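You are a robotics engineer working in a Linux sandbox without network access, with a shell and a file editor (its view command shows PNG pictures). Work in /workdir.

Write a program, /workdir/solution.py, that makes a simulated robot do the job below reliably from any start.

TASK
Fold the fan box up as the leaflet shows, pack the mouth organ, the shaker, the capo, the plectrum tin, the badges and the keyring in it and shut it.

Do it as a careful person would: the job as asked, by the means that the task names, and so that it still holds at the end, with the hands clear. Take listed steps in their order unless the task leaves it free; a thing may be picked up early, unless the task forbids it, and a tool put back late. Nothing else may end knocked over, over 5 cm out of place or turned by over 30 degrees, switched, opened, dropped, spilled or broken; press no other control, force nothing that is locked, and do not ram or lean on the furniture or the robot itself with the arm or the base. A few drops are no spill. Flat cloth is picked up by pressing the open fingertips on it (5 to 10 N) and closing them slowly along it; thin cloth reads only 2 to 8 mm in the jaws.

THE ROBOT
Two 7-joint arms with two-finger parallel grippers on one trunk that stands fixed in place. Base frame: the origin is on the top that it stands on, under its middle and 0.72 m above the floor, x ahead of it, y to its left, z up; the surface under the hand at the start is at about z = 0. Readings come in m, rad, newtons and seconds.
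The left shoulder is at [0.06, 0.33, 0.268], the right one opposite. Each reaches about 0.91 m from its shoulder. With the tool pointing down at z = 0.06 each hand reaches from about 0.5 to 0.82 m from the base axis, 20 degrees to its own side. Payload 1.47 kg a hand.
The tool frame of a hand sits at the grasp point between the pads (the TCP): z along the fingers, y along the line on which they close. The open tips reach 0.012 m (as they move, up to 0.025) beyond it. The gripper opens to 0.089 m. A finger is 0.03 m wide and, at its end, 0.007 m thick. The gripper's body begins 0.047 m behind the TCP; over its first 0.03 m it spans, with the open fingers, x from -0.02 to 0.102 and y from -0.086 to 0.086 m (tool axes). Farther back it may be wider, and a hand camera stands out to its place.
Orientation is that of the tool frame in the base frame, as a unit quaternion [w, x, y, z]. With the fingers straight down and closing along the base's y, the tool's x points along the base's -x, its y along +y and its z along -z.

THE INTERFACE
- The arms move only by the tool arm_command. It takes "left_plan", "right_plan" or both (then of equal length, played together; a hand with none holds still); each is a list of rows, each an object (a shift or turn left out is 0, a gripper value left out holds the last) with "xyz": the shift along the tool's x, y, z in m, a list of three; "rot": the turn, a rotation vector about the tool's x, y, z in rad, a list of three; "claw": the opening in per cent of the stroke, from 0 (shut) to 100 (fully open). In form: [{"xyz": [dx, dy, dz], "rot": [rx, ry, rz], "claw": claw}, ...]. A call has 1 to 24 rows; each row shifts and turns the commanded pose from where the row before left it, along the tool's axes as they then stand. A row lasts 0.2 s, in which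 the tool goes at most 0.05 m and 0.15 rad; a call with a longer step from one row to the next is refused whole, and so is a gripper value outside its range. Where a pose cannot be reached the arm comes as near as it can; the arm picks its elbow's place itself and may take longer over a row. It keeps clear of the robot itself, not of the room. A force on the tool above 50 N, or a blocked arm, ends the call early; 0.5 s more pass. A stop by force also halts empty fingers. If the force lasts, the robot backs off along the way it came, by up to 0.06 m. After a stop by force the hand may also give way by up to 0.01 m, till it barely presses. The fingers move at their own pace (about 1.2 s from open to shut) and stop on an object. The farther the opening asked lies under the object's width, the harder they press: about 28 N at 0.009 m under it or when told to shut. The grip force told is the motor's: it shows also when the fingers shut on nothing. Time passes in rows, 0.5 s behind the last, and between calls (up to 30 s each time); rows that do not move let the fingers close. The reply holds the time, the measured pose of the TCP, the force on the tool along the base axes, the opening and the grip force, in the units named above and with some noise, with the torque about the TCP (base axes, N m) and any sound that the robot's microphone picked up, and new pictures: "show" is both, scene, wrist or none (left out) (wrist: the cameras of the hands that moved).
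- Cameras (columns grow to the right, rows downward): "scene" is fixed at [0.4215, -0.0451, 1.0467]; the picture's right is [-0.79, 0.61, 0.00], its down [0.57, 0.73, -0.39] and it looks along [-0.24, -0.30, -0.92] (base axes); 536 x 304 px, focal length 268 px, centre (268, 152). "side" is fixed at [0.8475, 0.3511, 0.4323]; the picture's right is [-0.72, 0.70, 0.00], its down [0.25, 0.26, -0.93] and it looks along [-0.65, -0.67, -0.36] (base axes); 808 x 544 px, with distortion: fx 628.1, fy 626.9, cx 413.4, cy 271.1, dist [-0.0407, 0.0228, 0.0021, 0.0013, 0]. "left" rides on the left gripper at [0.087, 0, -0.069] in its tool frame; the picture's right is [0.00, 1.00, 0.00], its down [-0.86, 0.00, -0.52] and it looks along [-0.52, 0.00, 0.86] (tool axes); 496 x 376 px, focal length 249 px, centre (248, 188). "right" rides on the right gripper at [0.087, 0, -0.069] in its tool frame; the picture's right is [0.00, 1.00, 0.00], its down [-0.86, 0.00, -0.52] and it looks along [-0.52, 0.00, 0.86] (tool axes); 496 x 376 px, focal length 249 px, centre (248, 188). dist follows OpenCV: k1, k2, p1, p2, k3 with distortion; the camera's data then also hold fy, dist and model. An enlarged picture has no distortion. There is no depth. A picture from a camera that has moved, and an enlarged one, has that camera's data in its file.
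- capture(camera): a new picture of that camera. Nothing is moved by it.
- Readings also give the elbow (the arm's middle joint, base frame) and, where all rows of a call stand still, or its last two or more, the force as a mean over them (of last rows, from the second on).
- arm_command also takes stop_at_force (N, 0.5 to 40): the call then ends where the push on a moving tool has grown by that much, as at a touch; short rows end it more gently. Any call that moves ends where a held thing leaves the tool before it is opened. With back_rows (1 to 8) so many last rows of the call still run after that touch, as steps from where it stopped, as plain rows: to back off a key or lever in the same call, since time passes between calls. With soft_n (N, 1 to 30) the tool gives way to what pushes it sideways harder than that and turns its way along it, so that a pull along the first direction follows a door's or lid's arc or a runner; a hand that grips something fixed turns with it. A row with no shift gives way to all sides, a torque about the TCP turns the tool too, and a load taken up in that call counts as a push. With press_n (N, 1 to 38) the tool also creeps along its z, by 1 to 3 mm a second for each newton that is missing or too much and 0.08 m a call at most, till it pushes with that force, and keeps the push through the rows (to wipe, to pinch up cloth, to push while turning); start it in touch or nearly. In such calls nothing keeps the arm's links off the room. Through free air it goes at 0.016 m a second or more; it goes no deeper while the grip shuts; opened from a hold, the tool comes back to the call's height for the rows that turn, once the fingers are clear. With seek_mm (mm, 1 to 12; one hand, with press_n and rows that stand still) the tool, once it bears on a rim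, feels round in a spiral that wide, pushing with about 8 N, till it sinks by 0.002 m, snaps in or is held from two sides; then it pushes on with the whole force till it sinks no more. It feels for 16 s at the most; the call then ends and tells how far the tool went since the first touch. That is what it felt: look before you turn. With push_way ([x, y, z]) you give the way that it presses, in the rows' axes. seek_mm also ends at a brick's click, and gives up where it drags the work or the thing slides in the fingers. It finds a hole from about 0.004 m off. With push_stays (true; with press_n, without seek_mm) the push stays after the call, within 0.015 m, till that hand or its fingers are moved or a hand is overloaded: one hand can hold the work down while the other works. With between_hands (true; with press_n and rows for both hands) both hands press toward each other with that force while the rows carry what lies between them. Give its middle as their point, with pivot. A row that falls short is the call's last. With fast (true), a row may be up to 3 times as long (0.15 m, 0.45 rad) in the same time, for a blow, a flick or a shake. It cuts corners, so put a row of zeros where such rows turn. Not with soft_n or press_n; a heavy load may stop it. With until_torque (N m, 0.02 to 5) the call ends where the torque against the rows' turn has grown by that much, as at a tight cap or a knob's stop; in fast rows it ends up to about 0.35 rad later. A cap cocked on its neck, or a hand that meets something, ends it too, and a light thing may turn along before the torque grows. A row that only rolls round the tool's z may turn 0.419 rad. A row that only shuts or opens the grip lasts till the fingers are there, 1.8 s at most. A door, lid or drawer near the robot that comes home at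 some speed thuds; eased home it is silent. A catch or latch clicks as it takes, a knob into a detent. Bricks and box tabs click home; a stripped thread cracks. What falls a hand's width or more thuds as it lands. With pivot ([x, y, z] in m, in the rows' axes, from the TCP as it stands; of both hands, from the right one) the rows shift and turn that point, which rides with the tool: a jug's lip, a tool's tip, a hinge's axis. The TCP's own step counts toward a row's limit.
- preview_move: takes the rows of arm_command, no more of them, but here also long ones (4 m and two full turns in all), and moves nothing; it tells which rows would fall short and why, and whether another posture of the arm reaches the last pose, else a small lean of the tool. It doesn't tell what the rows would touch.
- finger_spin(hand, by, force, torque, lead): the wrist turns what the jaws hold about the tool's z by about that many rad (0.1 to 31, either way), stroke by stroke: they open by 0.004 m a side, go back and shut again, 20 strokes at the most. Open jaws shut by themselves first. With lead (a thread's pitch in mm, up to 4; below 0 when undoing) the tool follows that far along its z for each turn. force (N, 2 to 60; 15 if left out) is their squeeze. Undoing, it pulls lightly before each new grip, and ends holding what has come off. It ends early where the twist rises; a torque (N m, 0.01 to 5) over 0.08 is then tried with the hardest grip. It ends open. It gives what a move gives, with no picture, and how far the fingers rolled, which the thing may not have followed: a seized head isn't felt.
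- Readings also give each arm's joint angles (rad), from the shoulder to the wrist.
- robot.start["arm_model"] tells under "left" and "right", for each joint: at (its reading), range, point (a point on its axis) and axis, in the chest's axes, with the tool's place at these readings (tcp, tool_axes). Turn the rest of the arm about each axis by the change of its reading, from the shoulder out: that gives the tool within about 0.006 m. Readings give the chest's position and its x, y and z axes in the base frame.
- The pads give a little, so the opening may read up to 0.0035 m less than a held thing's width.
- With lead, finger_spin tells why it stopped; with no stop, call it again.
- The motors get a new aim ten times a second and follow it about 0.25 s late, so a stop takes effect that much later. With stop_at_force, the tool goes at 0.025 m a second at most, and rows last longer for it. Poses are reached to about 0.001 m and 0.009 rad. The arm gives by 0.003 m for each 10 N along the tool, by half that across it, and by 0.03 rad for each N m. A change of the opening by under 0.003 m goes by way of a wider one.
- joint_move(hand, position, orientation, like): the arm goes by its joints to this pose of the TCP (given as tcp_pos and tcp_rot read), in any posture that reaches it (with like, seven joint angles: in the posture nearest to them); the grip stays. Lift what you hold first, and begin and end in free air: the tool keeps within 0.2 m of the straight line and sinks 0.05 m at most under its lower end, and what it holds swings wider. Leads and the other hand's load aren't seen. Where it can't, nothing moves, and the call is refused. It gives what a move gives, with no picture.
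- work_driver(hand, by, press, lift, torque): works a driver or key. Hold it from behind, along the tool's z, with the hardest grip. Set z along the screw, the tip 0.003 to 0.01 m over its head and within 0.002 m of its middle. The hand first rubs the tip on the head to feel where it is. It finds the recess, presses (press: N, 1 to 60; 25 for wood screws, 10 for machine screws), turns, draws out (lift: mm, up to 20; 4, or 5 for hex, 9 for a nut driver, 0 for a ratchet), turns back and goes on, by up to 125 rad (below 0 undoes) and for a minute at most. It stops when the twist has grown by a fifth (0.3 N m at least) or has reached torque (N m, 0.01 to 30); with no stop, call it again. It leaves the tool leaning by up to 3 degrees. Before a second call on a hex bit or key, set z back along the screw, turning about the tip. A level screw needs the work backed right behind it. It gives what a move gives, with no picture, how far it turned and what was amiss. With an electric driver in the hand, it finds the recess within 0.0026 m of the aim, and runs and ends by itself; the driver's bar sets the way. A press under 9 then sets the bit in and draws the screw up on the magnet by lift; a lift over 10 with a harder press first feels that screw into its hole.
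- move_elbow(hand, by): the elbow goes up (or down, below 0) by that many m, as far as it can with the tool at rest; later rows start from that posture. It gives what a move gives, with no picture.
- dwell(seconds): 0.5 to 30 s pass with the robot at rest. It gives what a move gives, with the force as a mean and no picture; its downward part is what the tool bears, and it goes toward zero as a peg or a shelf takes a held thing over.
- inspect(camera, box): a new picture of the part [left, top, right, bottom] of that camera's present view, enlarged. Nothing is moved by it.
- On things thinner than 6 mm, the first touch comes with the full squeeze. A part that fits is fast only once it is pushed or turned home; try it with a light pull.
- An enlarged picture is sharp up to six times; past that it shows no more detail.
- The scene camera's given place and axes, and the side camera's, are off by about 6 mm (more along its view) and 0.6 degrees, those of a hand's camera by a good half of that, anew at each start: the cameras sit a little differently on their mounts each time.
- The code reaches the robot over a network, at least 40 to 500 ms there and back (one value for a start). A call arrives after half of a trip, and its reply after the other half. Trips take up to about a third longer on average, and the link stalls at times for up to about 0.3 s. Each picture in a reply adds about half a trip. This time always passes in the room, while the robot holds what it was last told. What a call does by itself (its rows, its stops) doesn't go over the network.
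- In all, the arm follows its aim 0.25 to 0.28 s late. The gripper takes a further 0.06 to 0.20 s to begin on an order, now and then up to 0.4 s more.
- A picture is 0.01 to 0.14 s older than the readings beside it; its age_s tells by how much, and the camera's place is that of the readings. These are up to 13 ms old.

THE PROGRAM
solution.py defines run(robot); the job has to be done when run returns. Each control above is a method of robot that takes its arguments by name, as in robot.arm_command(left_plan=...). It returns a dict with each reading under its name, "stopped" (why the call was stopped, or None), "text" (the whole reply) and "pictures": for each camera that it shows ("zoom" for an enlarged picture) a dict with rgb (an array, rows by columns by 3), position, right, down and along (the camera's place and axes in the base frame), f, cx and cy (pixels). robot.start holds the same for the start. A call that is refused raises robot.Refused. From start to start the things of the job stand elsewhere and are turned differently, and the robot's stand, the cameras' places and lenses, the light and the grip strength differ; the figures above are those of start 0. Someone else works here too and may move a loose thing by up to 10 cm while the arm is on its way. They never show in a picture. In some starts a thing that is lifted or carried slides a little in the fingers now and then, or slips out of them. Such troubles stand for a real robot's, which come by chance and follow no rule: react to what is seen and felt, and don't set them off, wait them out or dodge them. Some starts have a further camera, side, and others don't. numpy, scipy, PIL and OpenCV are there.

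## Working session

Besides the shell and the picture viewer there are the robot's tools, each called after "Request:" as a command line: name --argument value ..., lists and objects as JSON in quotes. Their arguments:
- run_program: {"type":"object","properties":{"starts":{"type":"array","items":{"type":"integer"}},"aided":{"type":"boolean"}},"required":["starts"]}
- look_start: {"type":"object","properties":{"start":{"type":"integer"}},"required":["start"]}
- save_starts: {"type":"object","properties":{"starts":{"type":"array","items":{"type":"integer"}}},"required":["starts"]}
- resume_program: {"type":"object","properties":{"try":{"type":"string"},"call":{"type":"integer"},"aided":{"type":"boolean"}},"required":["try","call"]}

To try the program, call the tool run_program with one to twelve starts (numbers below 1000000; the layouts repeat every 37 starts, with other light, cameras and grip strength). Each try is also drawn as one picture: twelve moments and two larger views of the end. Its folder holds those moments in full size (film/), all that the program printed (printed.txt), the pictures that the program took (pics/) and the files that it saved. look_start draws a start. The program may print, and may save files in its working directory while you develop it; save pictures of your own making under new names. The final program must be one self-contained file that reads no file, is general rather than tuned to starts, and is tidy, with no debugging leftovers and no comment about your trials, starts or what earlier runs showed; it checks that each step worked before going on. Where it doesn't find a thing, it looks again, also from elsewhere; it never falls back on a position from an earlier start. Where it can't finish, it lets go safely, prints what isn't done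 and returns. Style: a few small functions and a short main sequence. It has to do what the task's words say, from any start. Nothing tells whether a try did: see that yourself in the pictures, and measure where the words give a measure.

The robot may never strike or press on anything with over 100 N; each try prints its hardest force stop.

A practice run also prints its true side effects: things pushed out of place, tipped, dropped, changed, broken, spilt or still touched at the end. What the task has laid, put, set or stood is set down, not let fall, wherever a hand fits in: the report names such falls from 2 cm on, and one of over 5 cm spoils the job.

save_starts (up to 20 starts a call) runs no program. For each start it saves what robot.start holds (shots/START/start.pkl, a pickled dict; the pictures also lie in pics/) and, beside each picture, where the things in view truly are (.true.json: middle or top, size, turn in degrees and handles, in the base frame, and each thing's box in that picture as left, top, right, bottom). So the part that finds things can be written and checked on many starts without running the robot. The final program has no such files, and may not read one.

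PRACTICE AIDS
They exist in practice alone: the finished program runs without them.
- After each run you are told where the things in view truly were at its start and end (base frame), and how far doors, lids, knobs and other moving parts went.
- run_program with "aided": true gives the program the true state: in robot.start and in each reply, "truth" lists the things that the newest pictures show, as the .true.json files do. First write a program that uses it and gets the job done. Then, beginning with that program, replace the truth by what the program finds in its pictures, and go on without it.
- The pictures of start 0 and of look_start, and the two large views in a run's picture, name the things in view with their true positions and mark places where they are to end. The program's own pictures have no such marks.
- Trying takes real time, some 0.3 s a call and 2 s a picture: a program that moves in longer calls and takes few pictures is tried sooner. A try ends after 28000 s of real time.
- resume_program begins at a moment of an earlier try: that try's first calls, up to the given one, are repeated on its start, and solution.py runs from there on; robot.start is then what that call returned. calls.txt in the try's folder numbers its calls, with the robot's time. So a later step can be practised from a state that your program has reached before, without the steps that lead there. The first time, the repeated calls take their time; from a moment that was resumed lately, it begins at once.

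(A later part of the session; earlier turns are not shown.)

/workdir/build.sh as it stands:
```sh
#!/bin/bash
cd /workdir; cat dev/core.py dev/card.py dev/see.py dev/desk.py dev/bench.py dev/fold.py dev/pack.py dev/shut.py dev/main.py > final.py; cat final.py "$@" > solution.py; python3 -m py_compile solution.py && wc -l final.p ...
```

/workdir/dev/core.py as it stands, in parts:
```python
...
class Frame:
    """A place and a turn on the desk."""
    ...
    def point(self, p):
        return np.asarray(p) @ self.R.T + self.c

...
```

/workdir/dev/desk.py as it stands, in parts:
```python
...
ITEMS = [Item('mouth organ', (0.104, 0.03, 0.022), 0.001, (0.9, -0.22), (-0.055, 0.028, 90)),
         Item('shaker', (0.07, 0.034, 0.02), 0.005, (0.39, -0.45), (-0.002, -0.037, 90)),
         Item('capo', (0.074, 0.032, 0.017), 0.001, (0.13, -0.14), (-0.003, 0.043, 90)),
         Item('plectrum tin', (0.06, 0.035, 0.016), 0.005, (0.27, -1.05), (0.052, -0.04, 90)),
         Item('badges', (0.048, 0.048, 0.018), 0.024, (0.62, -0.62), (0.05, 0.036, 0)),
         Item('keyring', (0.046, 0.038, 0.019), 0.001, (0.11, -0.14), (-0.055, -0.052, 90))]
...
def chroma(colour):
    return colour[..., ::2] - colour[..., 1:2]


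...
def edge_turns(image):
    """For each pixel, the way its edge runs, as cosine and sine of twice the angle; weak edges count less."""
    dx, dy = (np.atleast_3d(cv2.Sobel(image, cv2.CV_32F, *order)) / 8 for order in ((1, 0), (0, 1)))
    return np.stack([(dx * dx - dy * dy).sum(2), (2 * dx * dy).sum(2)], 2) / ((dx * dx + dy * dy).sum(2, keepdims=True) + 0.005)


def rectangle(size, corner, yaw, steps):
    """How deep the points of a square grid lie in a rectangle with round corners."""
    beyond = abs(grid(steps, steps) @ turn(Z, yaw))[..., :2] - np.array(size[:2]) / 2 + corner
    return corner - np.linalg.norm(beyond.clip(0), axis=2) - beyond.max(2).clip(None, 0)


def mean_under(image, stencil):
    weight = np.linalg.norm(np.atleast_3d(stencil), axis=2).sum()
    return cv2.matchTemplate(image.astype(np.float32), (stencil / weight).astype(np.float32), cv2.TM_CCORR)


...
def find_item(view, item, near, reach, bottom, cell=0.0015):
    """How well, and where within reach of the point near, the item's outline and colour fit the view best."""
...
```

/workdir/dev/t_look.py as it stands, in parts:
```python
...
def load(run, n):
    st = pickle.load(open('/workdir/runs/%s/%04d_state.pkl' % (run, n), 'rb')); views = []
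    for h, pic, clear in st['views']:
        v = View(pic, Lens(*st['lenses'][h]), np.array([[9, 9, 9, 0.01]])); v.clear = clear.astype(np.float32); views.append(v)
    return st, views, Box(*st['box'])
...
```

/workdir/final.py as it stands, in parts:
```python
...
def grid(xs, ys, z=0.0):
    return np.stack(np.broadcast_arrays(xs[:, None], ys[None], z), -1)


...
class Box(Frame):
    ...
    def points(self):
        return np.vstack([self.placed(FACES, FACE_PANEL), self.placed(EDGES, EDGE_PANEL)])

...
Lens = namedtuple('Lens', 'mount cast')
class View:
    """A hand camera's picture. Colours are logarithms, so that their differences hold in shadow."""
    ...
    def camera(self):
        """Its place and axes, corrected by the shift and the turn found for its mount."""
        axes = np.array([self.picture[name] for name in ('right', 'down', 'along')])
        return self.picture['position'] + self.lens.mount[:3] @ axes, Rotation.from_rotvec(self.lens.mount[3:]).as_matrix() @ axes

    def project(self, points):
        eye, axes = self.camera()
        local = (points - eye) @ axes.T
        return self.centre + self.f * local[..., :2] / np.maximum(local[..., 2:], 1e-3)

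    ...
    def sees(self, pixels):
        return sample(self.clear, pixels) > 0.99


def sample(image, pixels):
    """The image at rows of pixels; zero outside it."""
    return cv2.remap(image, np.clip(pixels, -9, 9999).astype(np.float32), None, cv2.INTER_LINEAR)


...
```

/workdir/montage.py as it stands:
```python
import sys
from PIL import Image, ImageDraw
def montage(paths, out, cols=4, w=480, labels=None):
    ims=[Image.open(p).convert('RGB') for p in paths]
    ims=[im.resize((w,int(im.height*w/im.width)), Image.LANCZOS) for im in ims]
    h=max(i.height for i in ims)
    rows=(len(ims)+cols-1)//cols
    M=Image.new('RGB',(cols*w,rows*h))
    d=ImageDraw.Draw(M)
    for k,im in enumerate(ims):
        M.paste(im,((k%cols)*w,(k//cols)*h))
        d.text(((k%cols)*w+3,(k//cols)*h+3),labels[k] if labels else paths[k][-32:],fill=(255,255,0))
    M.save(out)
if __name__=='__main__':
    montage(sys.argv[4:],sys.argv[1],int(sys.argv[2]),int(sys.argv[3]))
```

```bash
cd /workdir && ls runs/061_start1/pics | tail -12; ls runs/061_start1 | head -20; grep -h "item" runs/061_start*/log.txt | cut -c1-150 | head -150
```

```text
859_right.json
859_right.png
864_left.json
864_left.png
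868_right.json
868_right.png
873_left.json
873_left.png
878_right.json
878_right.png
883_left.json
883_left.png
0027_look.jpg
0027_state.pkl
0069_look.jpg
0069_state.pkl
0111_look.jpg
0111_state.pkl
0132_look.jpg
0132_state.pkl
0153_look.jpg
0153_state.pkl
0177_look.jpg
0177_state.pkl
0192_look.jpg
0192_state.pkl
0215_look.jpg
0215_state.pkl
0237_look.jpg
0237_state.pkl
0259_look.jpg
0259_state.pkl
t1254 n635     item mouth organ 0.83 (0.1730, -0.5890, 159.0) [0.172, -0.589, 0.019] -21.0
t1254 n635     item shaker 0.83 (0.2345, -0.4420, 162.0) [0.235, -0.442, 0.018] -20.0
t1254 n635     item capo 0.80 (0.2045, -0.5155, 156.0) [0.204, -0.515, 0.017] -25.0
t1254 n635     item plectrum tin 0.91 (0.2735, -0.6295, 153.0) [0.274, -0.632, 0.016] -26.0
t1254 n635     item badges 0.80 (0.3350, -0.4840, 0.0) [0.336, -0.485, 0.017] -23.0
t1254 n635     item keyring 0.96 (0.3050, -0.5575, 162.0) [0.305, -0.558, 0.018] -19.0
t1274 n640     item mouth organ 0.81 (0.1715, -0.5875, 159.0) [0.172, -0.589, 0.019] -21.0
t1295 n650     item mouth organ 0.81 (0.3013, 0.0151, 102.0) [0.301, 0.016, 0.014] 102.0
t1303 n654     item shaker 0.75 (0.2375, -0.4420, 159.0) [0.235, -0.442, 0.018] -20.0
t1322 n664     item shaker 0.88 (0.3656, -0.0359, 102.0) [0.366, -0.037, 0.013] 102.0
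t1331 n668     item capo 0.76 (0.2045, -0.5155, 153.0) [0.204, -0.515, 0.017] -25.0
t1353 n678     item capo 0.26 (0.2900, -0.5605, 159.0) [0.418, -0.289, 0.009] -51.0
t1361 n681     item capo 0.31 (0.3662, -0.0397, 102.0) [0.418, -0.289, 0.009] -51.0
t1370 n684     item capo 0.84 (0.4166, -0.2874, 129.0) [0.418, -0.289, 0.009] -51.0
t1380 n688     item capo 0.57 (0.4181, -0.2889, 129.0) [0.418, -0.289, 0.009] -51.0
t1400 n698     item capo 0.51 (0.3506, 0.0382, 102.0) [0.35, 0.04, 0.012] -78.0
t1409 n702     item plectrum tin 0.81 (0.2750, -0.6325, 153.0) [0.274, -0.632, 0.016] -26.0
t1430 n712     item plectrum tin 0.84 (0.4181, -0.0289, 12.0) [0.416, -0.03, 0.011] 11.0
t1437 n716     item badges 0.66 (0.3365, -0.4855, 0.0) [0.336, -0.485, 0.017] -23.0
t1456 n726     item badges 0.45 (0.4003, 0.0366, 0.0) [0.401, 0.037, 0.012] 34.0
t1462 n729     item badges 0.22 (0.2090, -0.6685, 0.0) [0.401, 0.037, 0.012] 34.0
t1469 n732     item badges 0.81 (0.4007, 0.0378, 0.0) [0.401, 0.037, 0.012] 34.0
t1476 n736     item keyring 0.70 (0.3050, -0.5575, 162.0) [0.305, -0.558, 0.018] -19.0
t1494 n745     item keyring 0.91 (0.3159, -0.0618, 102.0) [0.316, -0.062, 0.013] 101.0
t1363 n751     item mouth organ 0.82 (0.2870, -0.1755, 24.0) [0.286, -0.175, 0.019] -155.0
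t1363 n751     item shaker 0.82 (0.3485, -0.3225, 24.0) [0.348, -0.323, 0.018] -154.0
t1363 n751     item capo 0.55 (0.3170, -0.2490, 21.0) [0.317, -0.249, 0.017] -159.0
t1363 n751     item plectrum tin 0.86 (0.1865, -0.2190, 18.0) [0.185, -0.218, 0.016] -160.0
t1363 n751     item badges 0.51 (0.2450, -0.3645, 0.0) [0.247, -0.365, 0.017] -157.0
t1363 n751     item keyring 0.76 (0.2165, -0.2925, 27.0) [0.216, -0.292, 0.018] -153.0
t1379 n757     item mouth organ 0.72 (0.2855, -0.1740, 24.0) [0.286, -0.175, 0.019] -155.0
t1394 n766     item mouth organ 0.69 (0.3436, 0.1001, 42.0) [0.344, 0.101, 0.014] -137.0
t1403 n770     item shaker 0.76 (0.3500, -0.3225, 27.0) [0.348, -0.323, 0.018] -154.0
t1419 n779     item shaker 0.77 (0.3324, 0.0164, 42.0) [0.331, 0.015, 0.013] -136.0
t1429 n784     item capo 0.45 (0.3200, -0.2505, 21.0) [0.317, -0.249, 0.017] -159.0
t1438 n789     item capo 0.54 (0.3185, -0.2490, 21.0) [0.317, -0.249, 0.017] -159.0
t1450 n794     item capo 0.45 (0.3200, -0.2505, 21.0) [0.317, -0.249, 0.017] -159.0
t1456 n798     item capo 0.57 (0.3185, -0.2490, 21.0) [0.317, -0.249, 0.017] -159.0
t1467 n803     item capo 0.45 (0.3200, -0.2505, 21.0) [0.317, -0.249, 0.017] -159.0
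t1474 n807     item capo 0.56 (0.3170, -0.2490, 21.0) [0.317, -0.249, 0.017] -159.0
t1485 n812     item capo 0.45 (0.3200, -0.2505, 21.0) [0.317, -0.249, 0.017] -159.0
t1494 n816     item capo 0.55 (0.3185, -0.2490, 21.0) [0.317, -0.249, 0.017] -159.0
t1505 n821     item capo 0.43 (0.3185, -0.2505, 21.0) [0.317, -0.249, 0.017] -159.0
t1230 n641     item mouth organ 0.83 (0.2485, 0.4910, 12.0) [0.25, 0.491, 0.019] 11.0
t1230 n641     item shaker 0.71 (0.2230, 0.6470, 12.0) [0.224, 0.649, 0.018] 12.0
t1230 n641     item capo 0.69 (0.2350, 0.5690, 6.0) [0.237, 0.57, 0.017] 7.0
t1230 n641     item plectrum tin 0.88 (0.3550, 0.5090, 6.0) [0.358, 0.509, 0.016] 6.0
t1230 n641     item badges 0.53 (0.3295, 0.6635, 0.0) [0.332, 0.667, 0.017] 9.0
t1230 n641     item keyring 0.88 (0.3445, 0.5870, 15.0) [0.345, 0.588, 0.018] 13.0
t1251 n646     item mouth organ 0.75 (0.2470, 0.4910, 12.0) [0.25, 0.491, 0.019] 11.0
t1269 n656     item mouth organ 0.86 (0.3917, 0.0072, 93.0) [0.393, 0.008, 0.014] -88.0
t1278 n660     item shaker 0.68 (0.2200, 0.6485, 12.0) [0.224, 0.649, 0.018] 12.0
t1297 n670     item shaker 0.72 (0.3389, 0.0762, 93.0) [0.341, 0.075, 0.013] -88.0
t1303 n674     item capo 0.68 (0.2350, 0.5705, 6.0) [0.237, 0.57, 0.017] 7.0
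t1322 n684     item capo 0.70 (0.3412, -0.0037, 90.0) [0.342, -0.004, 0.012] -88.0
t1331 n688     item plectrum tin 0.87 (0.3595, 0.5090, 6.0) [0.358, 0.509, 0.016] 6.0
t1348 n697     item plectrum tin 0.84 (0.2857, 0.0763, 0.0) [0.284, 0.077, 0.011] 1.0
t1357 n701     item badges 0.50 (0.3295, 0.6650, 0.0) [0.332, 0.667, 0.017] 9.0
t1375 n711     item badges 0.52 (0.2907, 0.0110, 0.0) [0.293, 0.012, 0.012] -80.0
t1386 n715     item keyring 0.85 (0.3430, 0.5870, 12.0) [0.345, 0.588, 0.018] 13.0
t1403 n724     item keyring 0.93 (0.3907, 0.0933, 93.0) [0.392, 0.094, 0.013] -88.0
t1314 n697     item mouth organ 0.86 (0.3160, -0.1850, 177.0) [0.315, -0.187, 0.019] 178.0
t1314 n697     item shaker 0.86 (0.3055, -0.3455, 0.0) [0.304, -0.346, 0.018] 179.0
t1314 n697     item capo 0.54 (0.3100, -0.2660, 177.0) [0.31, -0.267, 0.017] 174.0
t1314 n697     item plectrum tin 0.74 (0.2065, -0.1775, 171.0) [0.205, -0.179, 0.016] 173.0
t1314 n697     item badges 0.65 (0.1945, -0.3365, 0.0) [0.194, -0.339, 0.017] 176.0
t1314 n697     item keyring 0.54 (0.2005, -0.2585, 0.0) [0.2, -0.259, 0.018] -180.0
t1332 n703     item mouth organ 0.69 (0.3160, -0.1850, 0.0) [0.315, -0.187, 0.019] 178.0
t1349 n712     item mouth organ 0.74 (0.3208, 0.0015, 111.0) [0.321, 0.0, 0.014] 112.0
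t1358 n716     item shaker 0.80 (0.3055, -0.3455, 0.0) [0.304, -0.346, 0.018] 179.0
t1376 n725     item shaker 0.86 (0.3938, -0.0377, 111.0) [0.394, -0.039, 0.013] -69.0
t1385 n730     item capo 0.57 (0.3100, -0.2645, 174.0) [0.31, -0.267, 0.017] 174.0
t1403 n739     item capo 0.57 (0.3639, 0.0337, 111.0) [0.363, 0.032, 0.012] 112.0
t1410 n743     item plectrum tin 0.73 (0.2065, -0.1775, 174.0) [0.205, -0.179, 0.016] 173.0
t1426 n752     item plectrum tin 0.80 (0.4424, -0.0168, 21.0) [0.441, -0.018, 0.011] -158.0
t1438 n757     item badges 0.65 (0.1960, -0.3380, 0.0) [0.194, -0.339, 0.017] 176.0
t1460 n767     item badges 0.75 (0.4205, 0.0441, 0.0) [0.42, 0.043, 0.012] -27.0
t1471 n772     item keyring 0.91 (0.2005, -0.2570, 0.0) [0.2, -0.259, 0.018] -180.0
t1488 n782     item keyring 0.56 (0.2155, -0.3530, 0.0) [0.215, -0.354, 0.018] 178.0
t1269 n662     item mouth organ 0.79 (0.2300, -0.2885, 138.0) [0.229, -0.286, 0.019] -41.0
t1269 n662     item shaker 0.81 (0.3380, -0.1715, 141.0) [0.339, -0.169, 0.018] -40.0
t1269 n662     item capo 0.69 (0.2840, -0.2300, 135.0) [0.284, -0.228, 0.017] -45.0
t1269 n662     item plectrum tin 0.92 (0.3095, -0.3605, 135.0) [0.31, -0.361, 0.016] -46.0
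t1269 n662     item badges 0.79 (0.4190, -0.2450, 0.0) [0.419, -0.244, 0.017] -43.0
t1269 n662     item keyring 0.94 (0.3635, -0.3035, 141.0) [0.364, -0.303, 0.018] -39.0
t1290 n667     item mouth organ 0.85 (0.2300, -0.2885, 138.0) [0.229, -0.286, 0.019] -41.0
t1310 n677     item mouth organ 0.85 (0.3367, 0.0422, 111.0) [0.337, 0.044, 0.014] -70.0
t1321 n682     item shaker 0.65 (0.3395, -0.1730, 141.0) [0.339, -0.169, 0.018] -40.0
t1337 n691     item shaker 0.65 (0.4099, -0.0015, 108.0) [0.409, 0.001, 0.013] -70.0
t1343 n695     item capo 0.72 (0.2840, -0.2300, 135.0) [0.284, -0.228, 0.017] -45.0
t1361 n704     item capo 0.62 (0.3822, 0.0725, 111.0) [0.381, 0.074, 0.012] -70.0
t1372 n709     item plectrum tin 0.88 (0.3110, -0.3635, 135.0) [0.31, -0.361, 0.016] -46.0
t1390 n718     item plectrum tin 0.87 (0.4595, 0.0144, 21.0) [0.458, 0.015, 0.011] 19.0
t1401 n723     item badges 0.56 (0.4175, -0.2450, 0.0) [0.419, -0.244, 0.017] -43.0
t1420 n732     item badges 0.54 (0.4398, 0.0788, 0.0) [0.44, 0.08, 0.012] -24.0
t1430 n737     item keyring 0.90 (0.3635, -0.3035, 141.0) [0.364, -0.303, 0.018] -39.0
t1447 n746     item keyring 0.93 (0.3628, -0.0335, 108.0) [0.363, -0.032, 0.013] -71.0
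```

```bash
cd /workdir && cat runs/061_start1/pics/883_left.json | head -c 800; echo; ls runs/061_start1/pics | grep -v json | tail -30 | tr '\n' ' '; tail -8 runs/061_start1/calls.txt; cat dev/t_look.py; python3 -c "
import pickle,glob
s=pickle.load(open(sorted(glob.glob('runs/061_start1/*_state.pkl'))[-1],'rb')); print(s.keys()); print(s['lenses']); print({k:v for k,v in s['truth'].items() if 'fan' not in k})"
```

```text
{"position": [0.4009, -0.2187, 0.2203], "right": [0.3564, -0.9343, -0.0023], "down": [-0.7993, -0.3062, 0.5172], "along": [-0.4838, -0.1825, -0.8559], "f": 249.4, "cx": 248.0, "cy": 188.0, "age_s": 0.126}
738_right.png 741_right.png 748_left.png 751_left.png 761_left.png 762_right.png 767_right.png 770_right.png 778_left.png 779_right.png 782_right.png 785_right.png 792_left.png 795_left.png 807_left.png 808_right.png 811_right.png 817_left.png 826_left.png 830_right.png 840_right.png 845_left.png 850_right.png 855_left.png 859_right.png 864_left.png 868_right.png 873_left.png 878_right.png 883_left.png 815 1493.7 s joint_move
816 1493.7 s capture
817 1497.3 s arm_command
818 1499.5 s joint_move
819 1502.9 s joint_move
820 1505.0 s arm_command
821 1505.0 s capture
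822 1506.8 s arm_command
import pickle, sys, time, glob
exec(open('/workdir/final.py').read())
from PIL import Image
TRUE_NAME = {'rim': 'wall top', 'flap': 'lid flap', 'left wing': 'left lid wing', 'right wing': 'right lid wing'}
SHORT = {n: ''.join(w[0] for w in n.split()) for n in NAMES}; SHORT.update({'lid': 'lid', 'flap': 'flap', 'rim': 'rim'})
def load(run, n):
    st = pickle.load(open('/workdir/runs/%s/%04d_state.pkl' % (run, n), 'rb')); views = []
    for h, pic, clear in st['views']:
        v = View(pic, Lens(*st['lenses'][h]), np.array([[9, 9, 9, 0.01]])); v.clear = clear.astype(np.float32); views.append(v)
    return st, views, Box(*st['box'])
def before(run, n):
    fs = [int(f[-14:-10]) for f in sorted(glob.glob('/workdir/runs/%s/*_state.pkl' % run))]
    return load(run, max(k for k in fs if k < n))[2]
def true_box(st, box):
    t = st['truth']; return Box(*t['fan box']['centre'][:2], t['fan box']['yaw'], {n: t.get('fan box ' + TRUE_NAME.get(n, n), {}).get('now', box[n]) if n != 'floor' else 0 for n in NAMES})
def tell(st, views, box, names=NAMES[1:]):
    t = true_box(st, box)
    return 'err %s %.1f agree %.2f sup %.0f/%.0f ' % (((box.c - t.c)[:2] * 1000).round(1), (box.yaw - t.yaw + 180) % 360 - 180, agreement(views, box), support(views, box), support(views, t)) + ' '.join('%s=%.0f/%.0f' % (SHORT[n], box[n], t[n]) for n in names if abs(t[n]) > 3 or abs(box[n]) > 3)
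def overlay(views, box, f):
    ims = []
    for view in views:
        im = cv2.resize(view.picture['rgb'], None, fx=2, fy=2, interpolation=cv2.INTER_CUBIC); m, k, px, n, off, c = seen_edges(view, box, 3)
        for p, cc in zip((px * 2 + 0.5).round().astype(int), c): cv2.circle(im, tuple(map(int, p)), 1, (255, 255, 0) if cc > 0.2 else (255, 0, 0), -1)
        ims.append(im)
    Image.fromarray(np.hstack(ims)).save(f)
dict_keys(['box', 'lenses', 'desk', 'squared', 'heard', 'places', 'truth', 'views'])
{'left': (array([ 2.25211505e-03,  6.68656938e-04, -3.12385996e-03,  3.37135894e-03,
        2.87303420e-03,  8.20897629e-05]), array([ 0.04113958, -0.00429852])), 'right': (array([-0.00157602,  0.00243046, -0.00061943, -0.00072822,  0.00264861,
        0.00290913]), array([ 0.03293727, -0.02218444]))}
{'mouth organ': {'name': 'mouth organ', 'centre': [0.344, 0.101, 0.014], 'size': [0.104, 0.03, 0.022], 'yaw': -137.0, 'tilt': 0, 'foot_top_z': [0.003, 0.025], 'n': 779}, 'shaker': {'name': 'shaker', 'centre': [0.331, 0.015, 0.013], 'size': [0.07, 0.034, 0.02], 'yaw': -136.0, 'tilt': 0, 'foot_top_z': [0.003, 0.023], 'n': 779}, 'capo': {'name': 'capo', 'centre': [0.317, -0.249, 0.017], 'size': [0.074, 0.032, 0.017], 'yaw': -159.0, 'tilt': 0, 'foot_top_z': [0.008, 0.025], 'n': 779}, 'plectrum tin': {'name': 'plectrum tin', 'centre': [0.185, -0.218, 0.016], 'size': [0.06, 0.035, 0.016], 'yaw': -160.0, 'tilt': 0, 'foot_top_z': [0.008, 0.024], 'n': 779}, 'badges': {'name': 'badges', 'centre': [0.247, -0.365, 0.017], 'size': [0.048, 0.048, 0.018], 'yaw': -157.0, 'tilt': 0, 'foot_top_z': [0.008, 0.026], 'n': 779}, 'keyring': {'name': 'keyring', 'centre': [0.216, -0.292, 0.018], 'size': [0.046, 0.038, 0.019], 'yaw': -153.0, 'tilt': 0, 'foot_top_z': [0.008, 0.027], 'n': 779}, 'gift board':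 {'name': 'gift board', 'centre': [0.276, -0.266, 0.004], 'size': [0.21, 0.25, 0.008], 'yaw': -157.0, 'tilt': 0, 'foot_top_z': [0.0, 0.008], 'n': 774}, 'lead tester power switch': {'name': 'lead tester power switch', 'centre': [-0.025, -0.578, 0.122], 'handles': [[-0.028, -0.578, 0.127]], 'moves': 'turns', 'axis': [0.0, 1.0, 0.0], 'pivot': [-0.02, -0.578, 0.11], 'now': -0.0, 'shut_open': [0.0, 50.0], 'n': 14}, 'yellow patch cable': {'name': 'yellow patch cable', 'centre': [0.32, 0.174, -0.198], 'corners': [[0.334, 0.251, -0.198], [0.302, 0.247, -0.198], [0.3, 0.084, -0.195], [0.34, 0.084, -0.195]], 'top_z': -0.195, 'n': 164}}
```

```bash
cd /workdir && ./build.sh dev/trace.py && cat > dev/t_item.py <<'EOF'
"""true and false item scores in the saved packing views"""
import sys, json
exec(open('/workdir/dev/t_look.py').read())
_bm = best_match
def best_match(scores, points):
    m = np.max(list(scores.values()), 0); k = (len(points) - len(m)) // 2
    return m, points[k:k + len(m), k:k + len(m)]
res = {i.name: [] for i in ITEMS}
for run in ['061_start0', '061_start1', '061_start2', '061_start6', '061_start15']:
    fs = sorted(glob.glob('runs/%s/*_state.pkl' % run))
    fs = [f for f in fs if pickle.load(open(f, 'rb'))['places']]
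    for f in fs[::2]:
        st, views, box = load(run, int(f[-14:-10]))
        for v in views[:2]:
            eye, axes = v.camera(); near = eye - axes[2] * eye[2] / axes[2][2]; near = (near + eye * [1, 1, 0]) / 2
            for it in ITEMS:
                t = st['truth'][it.name]; c = np.array(t['centre'])
                m, pts = find_item(v, it, near, 0.15, t['foot_top_z'][0] if np.linalg.norm((c - near)[:2]) < 0.15 else 0.005, cell=0.002)
                d = np.linalg.norm(pts[..., :2] - c[:2], axis=2)
                tr = m[d < 0.006].max() if (d < 0.006).any() and v.sees(v.project(c[None, None]))[0, 0] else np.nan
                i = np.unravel_index(np.where(d > 0.02, m, 0).argmax(), m.shape)
                other = min(ITEMS, key=lambda o: np.linalg.norm(np.array(st['truth'][o.name]['centre'])[:2] - pts[i][:2]))
                dd = np.linalg.norm(np.array(st['truth'][other.name]['centre'])[:2] - pts[i][:2])
                res[it.name].append((tr, m[i], other.name if dd < 0.03 else '-', f[5:-10]))
for name, r in res.items():
    print(name, 'true', np.sort([round(x[0], 2) for x in r if x[0] == x[0]])[:10], 'false', [(round(float(x[1]), 2), x[2]) for x in sorted(r, key=lambda x: -x[1])[:6]])
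EOF
time python3 dev/t_item.py
```

```text
1586 final.py
mouth organ true [0.05 0.05 0.05 0.06 0.08 0.09 0.43 0.56 0.56 0.65] false [(0.81, '-'), (0.76, '-'), (0.71, '-'), (0.67, '-'), (0.64, '-'), (0.46, 'mouth organ')]
shaker true [0.06 0.08 0.08 0.16 0.65 0.66 0.7  0.77 0.8  0.8 ] false [(0.57, '-'), (0.57, '-'), (0.55, 'capo'), (0.55, '-'), (0.54, 'capo'), (0.54, '-')]
capo true [0.05 0.07 0.07 0.08 0.09 0.11 0.39 0.4  0.45 0.49] false [(0.62, '-'), (0.59, '-'), (0.55, '-'), (0.52, '-'), (0.5, '-'), (0.48, '-')]
plectrum tin true [0.05 0.05 0.06 0.07 0.23 0.35 0.36 0.37 0.37 0.77] false [(0.4, 'plectrum tin'), (0.37, 'plectrum tin'), (0.35, 'plectrum tin'), (0.35, 'plectrum tin'), (0.34, '-'), (0.33, '-')]
badges true [-0.03  0.03  0.03  0.04  0.05  0.08  0.19  0.2   0.24  0.29] false [(0.62, '-'), (0.62, '-'), (0.55, '-'), (0.46, '-'), (0.4, '-'), (0.36, '-')]
keyring true [0.06 0.07 0.1  0.27 0.28 0.39 0.52 0.66 0.69 0.76] false [(0.54, 'capo'), (0.49, 'capo'), (0.43, '-'), (0.41, '-'), (0.41, '-'), (0.4, '-')]
real	1m58.062s
user	1m50.192s
sys	0m0.626s
```

```bash
cd /workdir && sed -i 's/for v in views\[:2\]:/for v in views[-1:]:/; s/for f in fs\[::2\]:/for f in fs:/' dev/t_item.py && sed -i "s/other.name if dd < 0.03 else '-', f\[5:-10\]))/other.name if dd < 0.03 else '-', f[9:-10], box.local(pts[i])[:2].round(2)))/; s/(round(float(x\[1\]), 2), x\[2\])/(round(float(x[1]), 2), *x[2:])/" dev/t_item.py && time python3 dev/t_item.py; python3 montage.py /tmp/m.png 3 1500 runs/061_start1/pics/8{30_right,45_left,50_right,55_left,78_right,83_left}.png
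```

```text
mouth organ true [0.05 0.06 0.09 0.26 0.43 0.54 0.56 0.56 0.6  0.64] false [(0.46, 'mouth organ', 'start15/0656', array([-0.05,  0.01])), (0.46, 'mouth organ', 'start15/0724', array([-0.05,  0.01])), (0.46, 'mouth organ', 'start0/0650', array([-0.06,  0.01])), (0.45, 'mouth organ', 'start2/0767', array([-0.05,  0.05])), (0.45, 'mouth organ', 'start2/0752', array([-0.03,  0.03])), (0.45, 'mouth organ', 'start6/0718', array([-0.06,  0.01]))]
shaker true [0.08 0.08 0.45 0.64 0.64 0.65 0.66 0.7  0.76 0.77] false [(0.55, 'capo', 'start15/0711', array([0.  , 0.05])), (0.55, '-', 'start2/0767', array([-0.12,  0.01])), (0.55, 'capo', 'start0/0712', array([-0.  ,  0.04])), (0.54, '-', 'start0/0726', array([ 0.12, -0.07])), (0.49, '-', 'start15/0656', array([-0.12,  0.06])), (0.46, 'plectrum tin', 'start2/0799', array([ 0.05, -0.03]))]
capo true [0.07 0.08 0.11 0.39 0.4  0.41 0.45 0.49 0.54 0.59] false [(0.44, 'plectrum tin', 'start2/0799', array([ 0.06, -0.03])), (0.43, 'plectrum tin', 'start2/0795', array([ 0.06, -0.03])), (0.42, 'plectrum tin', 'start2/0791', array([ 0.06, -0.03])), (0.42, 'plectrum tin', 'start2/0787', array([ 0.06, -0.03])), (0.42, 'plectrum tin', 'start2/0807', array([ 0.06, -0.03])), (0.42, 'plectrum tin', 'start2/0803', array([ 0.06, -0.03]))]
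plectrum tin true [0.05 0.07 0.36 0.36 0.37 0.37 0.37 0.37 0.8  0.81] false [(0.4, 'shaker', 'start0/0712', array([-0.  , -0.04])), (0.37, 'shaker', 'start15/0697', array([ 0.  , -0.03])), (0.33, 'shaker', 'start6/0691', array([-0.  , -0.03])), (0.33, '-', 'start0/0745', array([-0.12, -0.01])), (0.33, '-', 'start15/0656', array([-0.12, -0.02])), (0.33, 'shaker', 'start6/0718', array([-0.01, -0.03]))]
badges true [0.03 0.03 0.08 0.42 0.49 0.51 0.53 0.59 0.69 0.7 ] false [(0.4, '-', 'start15/0656', array([-0.12,  0.06])), (0.36, '-', 'start0/0780', array([0.01, 0.01])), (0.33, '-', 'start6/0781', array([0.01, 0.02])), (0.32, '-', 'start2/0725', array([-0.17, -0.04])), (0.31, '-', 'start2/0799', array([-0.03, -0.12])), (0.31, '-', 'start2/0807', array([-0.03, -0.12]))]
keyring true [0.06 0.07 0.91 0.91 0.92] false [(0.43, 'capo', 'start6/0718', array([0.  , 0.05])), (0.41, '-', 'start15/0760', array([0.15, 0.07])), (0.39, 'plectrum tin', 'start2/0803', array([ 0.04, -0.03])), (0.38, 'plectrum tin', 'start2/0799', array([ 0.04, -0.03])), (0.38, 'plectrum tin', 'start2/0787', array([ 0.05, -0.03])), (0.38, '-', 'start15/0724', array([-0.2 ,  0.11]))]
real	1m44.639s
user	1m41.205s
sys	0m0.348s
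```

View /tmp/m.png

```text
read_image /tmp/m.png failed: ret.returncode=1, ret.stderr=b'convert: the picture is 4500x2274 pixels; each side may be at most 4096\n'
```

```bash
cd /workdir && python3 montage.py /tmp/m.png 3 500 runs/061_start1/pics/8{30_right,45_left,50_right,55_left,78_right,83_left}.png
```

```text
(no output)
```

View /tmp/m.png

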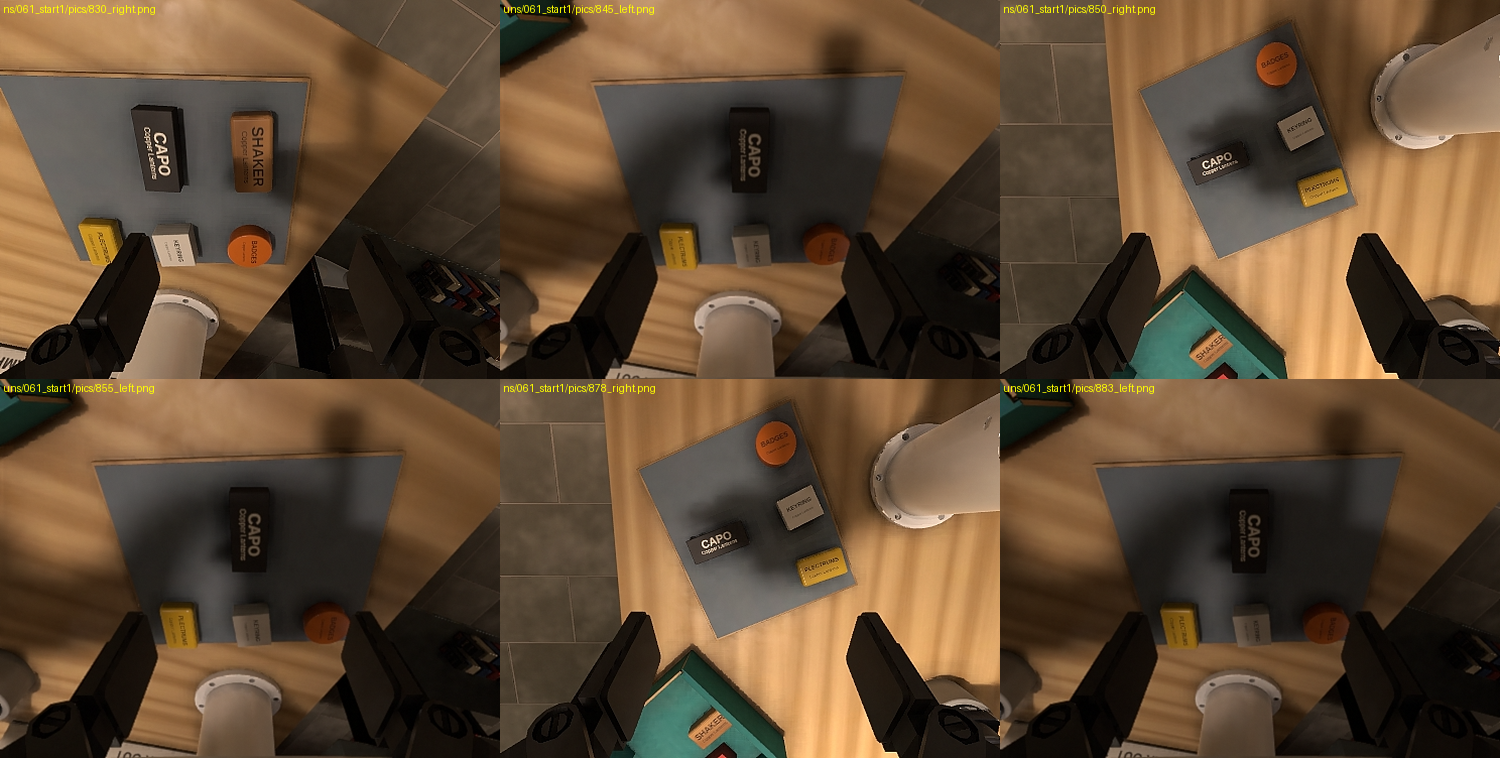

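```bash
cd /workdir && cat > dev/t_set.py <<'EOF'
"""collects the packing views of runs, with the items' true places, in /tmp/set.pkl"""
import sys, json, re, os, ast
exec(open('/workdir/dev/t_look.py').read())
out = []
for run in sys.argv[1:]:
    calls = [int(l.split()[0]) for l in open('runs/%s/calls.txt' % run) if 'capture' in l]
    pics = sorted((f for f in glob.glob('runs/%s/pics/*.png' % run) if not os.path.basename(f).startswith('000')), key=lambda f: int(os.path.basename(f).split('_')[0]))
    assert len(calls) == len(pics), (len(calls), len(pics))
    pic_of = dict(zip(calls, pics)); truth = {}; rows = {}
    lenses = pickle.load(open(sorted(glob.glob('runs/%s/*_state.pkl' % run))[-1], 'rb'))['lenses']
    for l in open('runs/%s/log.txt' % run):
        m = re.match(r't *\d+ n *(\d+) +item (.*?) (\d\.\d\d) \(.*?\) (\[.*\]) (\S+)', l)
        if m:
            truth[m.group(2)] = (np.array(ast.literal_eval(m.group(4))), float(m.group(5)))
            rows[int(m.group(1))] = dict(truth)
    for n, t in rows.items():
        f = pic_of[n]; pic = json.load(open(f[:-3] + 'json')); pic = {k: np.array(v) if isinstance(v, list) else v for k, v in pic.items()}
        pic['rgb'] = np.array(Image.open(f).convert('RGB')); hand = f[:-4].split('_')[-1]
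        out.append((run, n, pic, lenses[hand], t))
pickle.dump(out, open('/tmp/set.pkl', 'wb')); print(len(out))
EOF
python3 dev/t_set.py 061_start0 061_start1 061_start2 061_start6 061_start15 && cat > /tmp/a.py <<'EOF'
exec(open('/workdir/dev/t_look.py').read())
S = pickle.load(open('/tmp/set.pkl', 'rb'))
def mkview(pic, lens):
    v = View(pic, Lens(*lens), np.array([[9, 9, 9, 0.01]])); v.clear[235:, :165] = 0; v.clear[235:, 335:] = 0; return v
rows = {i.name: [] for i in ITEMS}; tiles = {i.name: [] for i in ITEMS}
for run, n, pic, lens, t in S:
    v = mkview(pic, lens)
    for it in ITEMS:
        c, yaw = t[it.name]; top = c[2] + it.size[2] / 2
        st = np.arange(-45, 46) * 0.0015
        pts = Frame(*c[:2], yaw).point(grid(st, st, top)); px = v.project(pts)
        depth = rectangle(it.size, it.corner, 0, st) / 0.0015
        if not v.sees(px)[depth > -2].all(): continue
        col = sample(v.colour, px)
        rim = edge_turns(depth.astype(np.float32)) * np.exp(-2.2 * depth ** 2)[..., None]
        e = mean_under(edge_turns(col), rim[2:-2, 2:-2]).max()
        inner = col[abs(depth - 3) < 1.7]; outer = col[abs(depth + 4) < 1.7]
        ch = np.median(chroma(inner), 0) - v.lens.cast
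        rows[it.name].append((e, *ch, np.std(chroma(cv2.blur(col, (2, 2))[abs(depth - 3) < 1.7]), 0).mean(), np.median(inner[:, 1]), np.median(outer[:, 1])))
        tiles[it.name].append(sample(pic['rgb'], px))
np.set_printoptions(precision=2, suppress=True, linewidth=150)
for it in ITEMS:
    r = np.array(rows[it.name]); r = np.c_[r, r[:, -2] - r[:, -1]]; print(it.name, it.chroma, len(r)); print(np.percentile(r, [3, 25, 50, 75, 97], axis=0))
Image.fromarray(np.vstack([np.hstack((tiles[i.name][::max(1, len(tiles[i.name]) // 16)] * 2)[:16]) for i in ITEMS])).save('/tmp/m.png')
EOF
python3 /tmp/a.py
```

```text
72
mouth organ (0.9, -0.22) 32
[[ 0.87  0.9  -0.43  0.03  2.6   2.84 -0.62]
 [ 0.9   0.95 -0.33  0.06  2.74  3.14 -0.34]
 [ 0.91  1.09 -0.23  0.09  3.57  3.57 -0.24]
 [ 0.92  1.23 -0.18  0.12  4.07  4.24 -0.17]
 [ 0.94  1.29 -0.17  0.17  4.59  4.73  0.9 ]]
shaker (0.39, -0.45) 35
[[ 0.76  0.29 -0.68  0.03  3.51  2.96 -0.19]
 [ 0.85  0.34 -0.55  0.05  3.82  3.81  0.09]
 [ 0.89  0.37 -0.48  0.08  4.46  4.24  0.21]
 [ 0.91  0.41 -0.42  0.09  4.79  4.58  0.42]
 [ 0.93  0.43 -0.34  0.16  5.05  4.84  0.58]]
capo (0.13, -0.14) 45
[[ 0.64  0.11 -0.28  0.02  2.56  2.97 -0.85]
 [ 0.73  0.13 -0.22  0.04  2.82  3.45 -0.65]
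 [ 0.81  0.16 -0.14  0.06  3.57  4.11 -0.45]
 [ 0.87  0.19 -0.11  0.08  3.95  4.39 -0.33]
 [ 0.91  0.22 -0.09  0.11  4.38  4.81  0.08]]
plectrum tin (0.27, -1.05) 32
[[ 0.79  0.24 -1.45  0.06  3.86  3.18  0.13]
 [ 0.87  0.27 -1.25  0.09  4.71  4.27  0.3 ]
 [ 0.91  0.29 -1.13  0.1   4.87  4.44  0.49]
 [ 0.93  0.29 -1.05  0.12  5.02  4.53  0.66]
 [ 0.95  0.32 -0.79  0.16  5.25  4.72  0.75]]
badges (0.62, -0.62) 34
[[ 0.7   0.48 -1.11  0.07  3.54  3.09 -0.02]
 [ 0.88  0.65 -1.04  0.09  3.99  3.64  0.09]
 [ 0.91  0.71 -0.96  0.11  4.26  4.14  0.24]
 [ 0.94  0.74 -0.74  0.14  4.78  4.55  0.29]
 [ 0.97  0.76 -0.49  0.19  5.03  4.76  0.48]]
keyring (0.11, -0.14) 38
[[ 0.19  0.09 -0.25  0.01  3.22  3.31 -0.04]
 [ 0.86  0.11 -0.22  0.01  4.4   3.71  0.52]
 [ 0.93  0.15 -0.21  0.01  4.63  4.17  0.75]
 [ 0.94  0.16 -0.16  0.03  5.11  4.32  0.87]
 [ 0.97  0.21 -0.13  0.05  5.36  4.64  1.01]]
```

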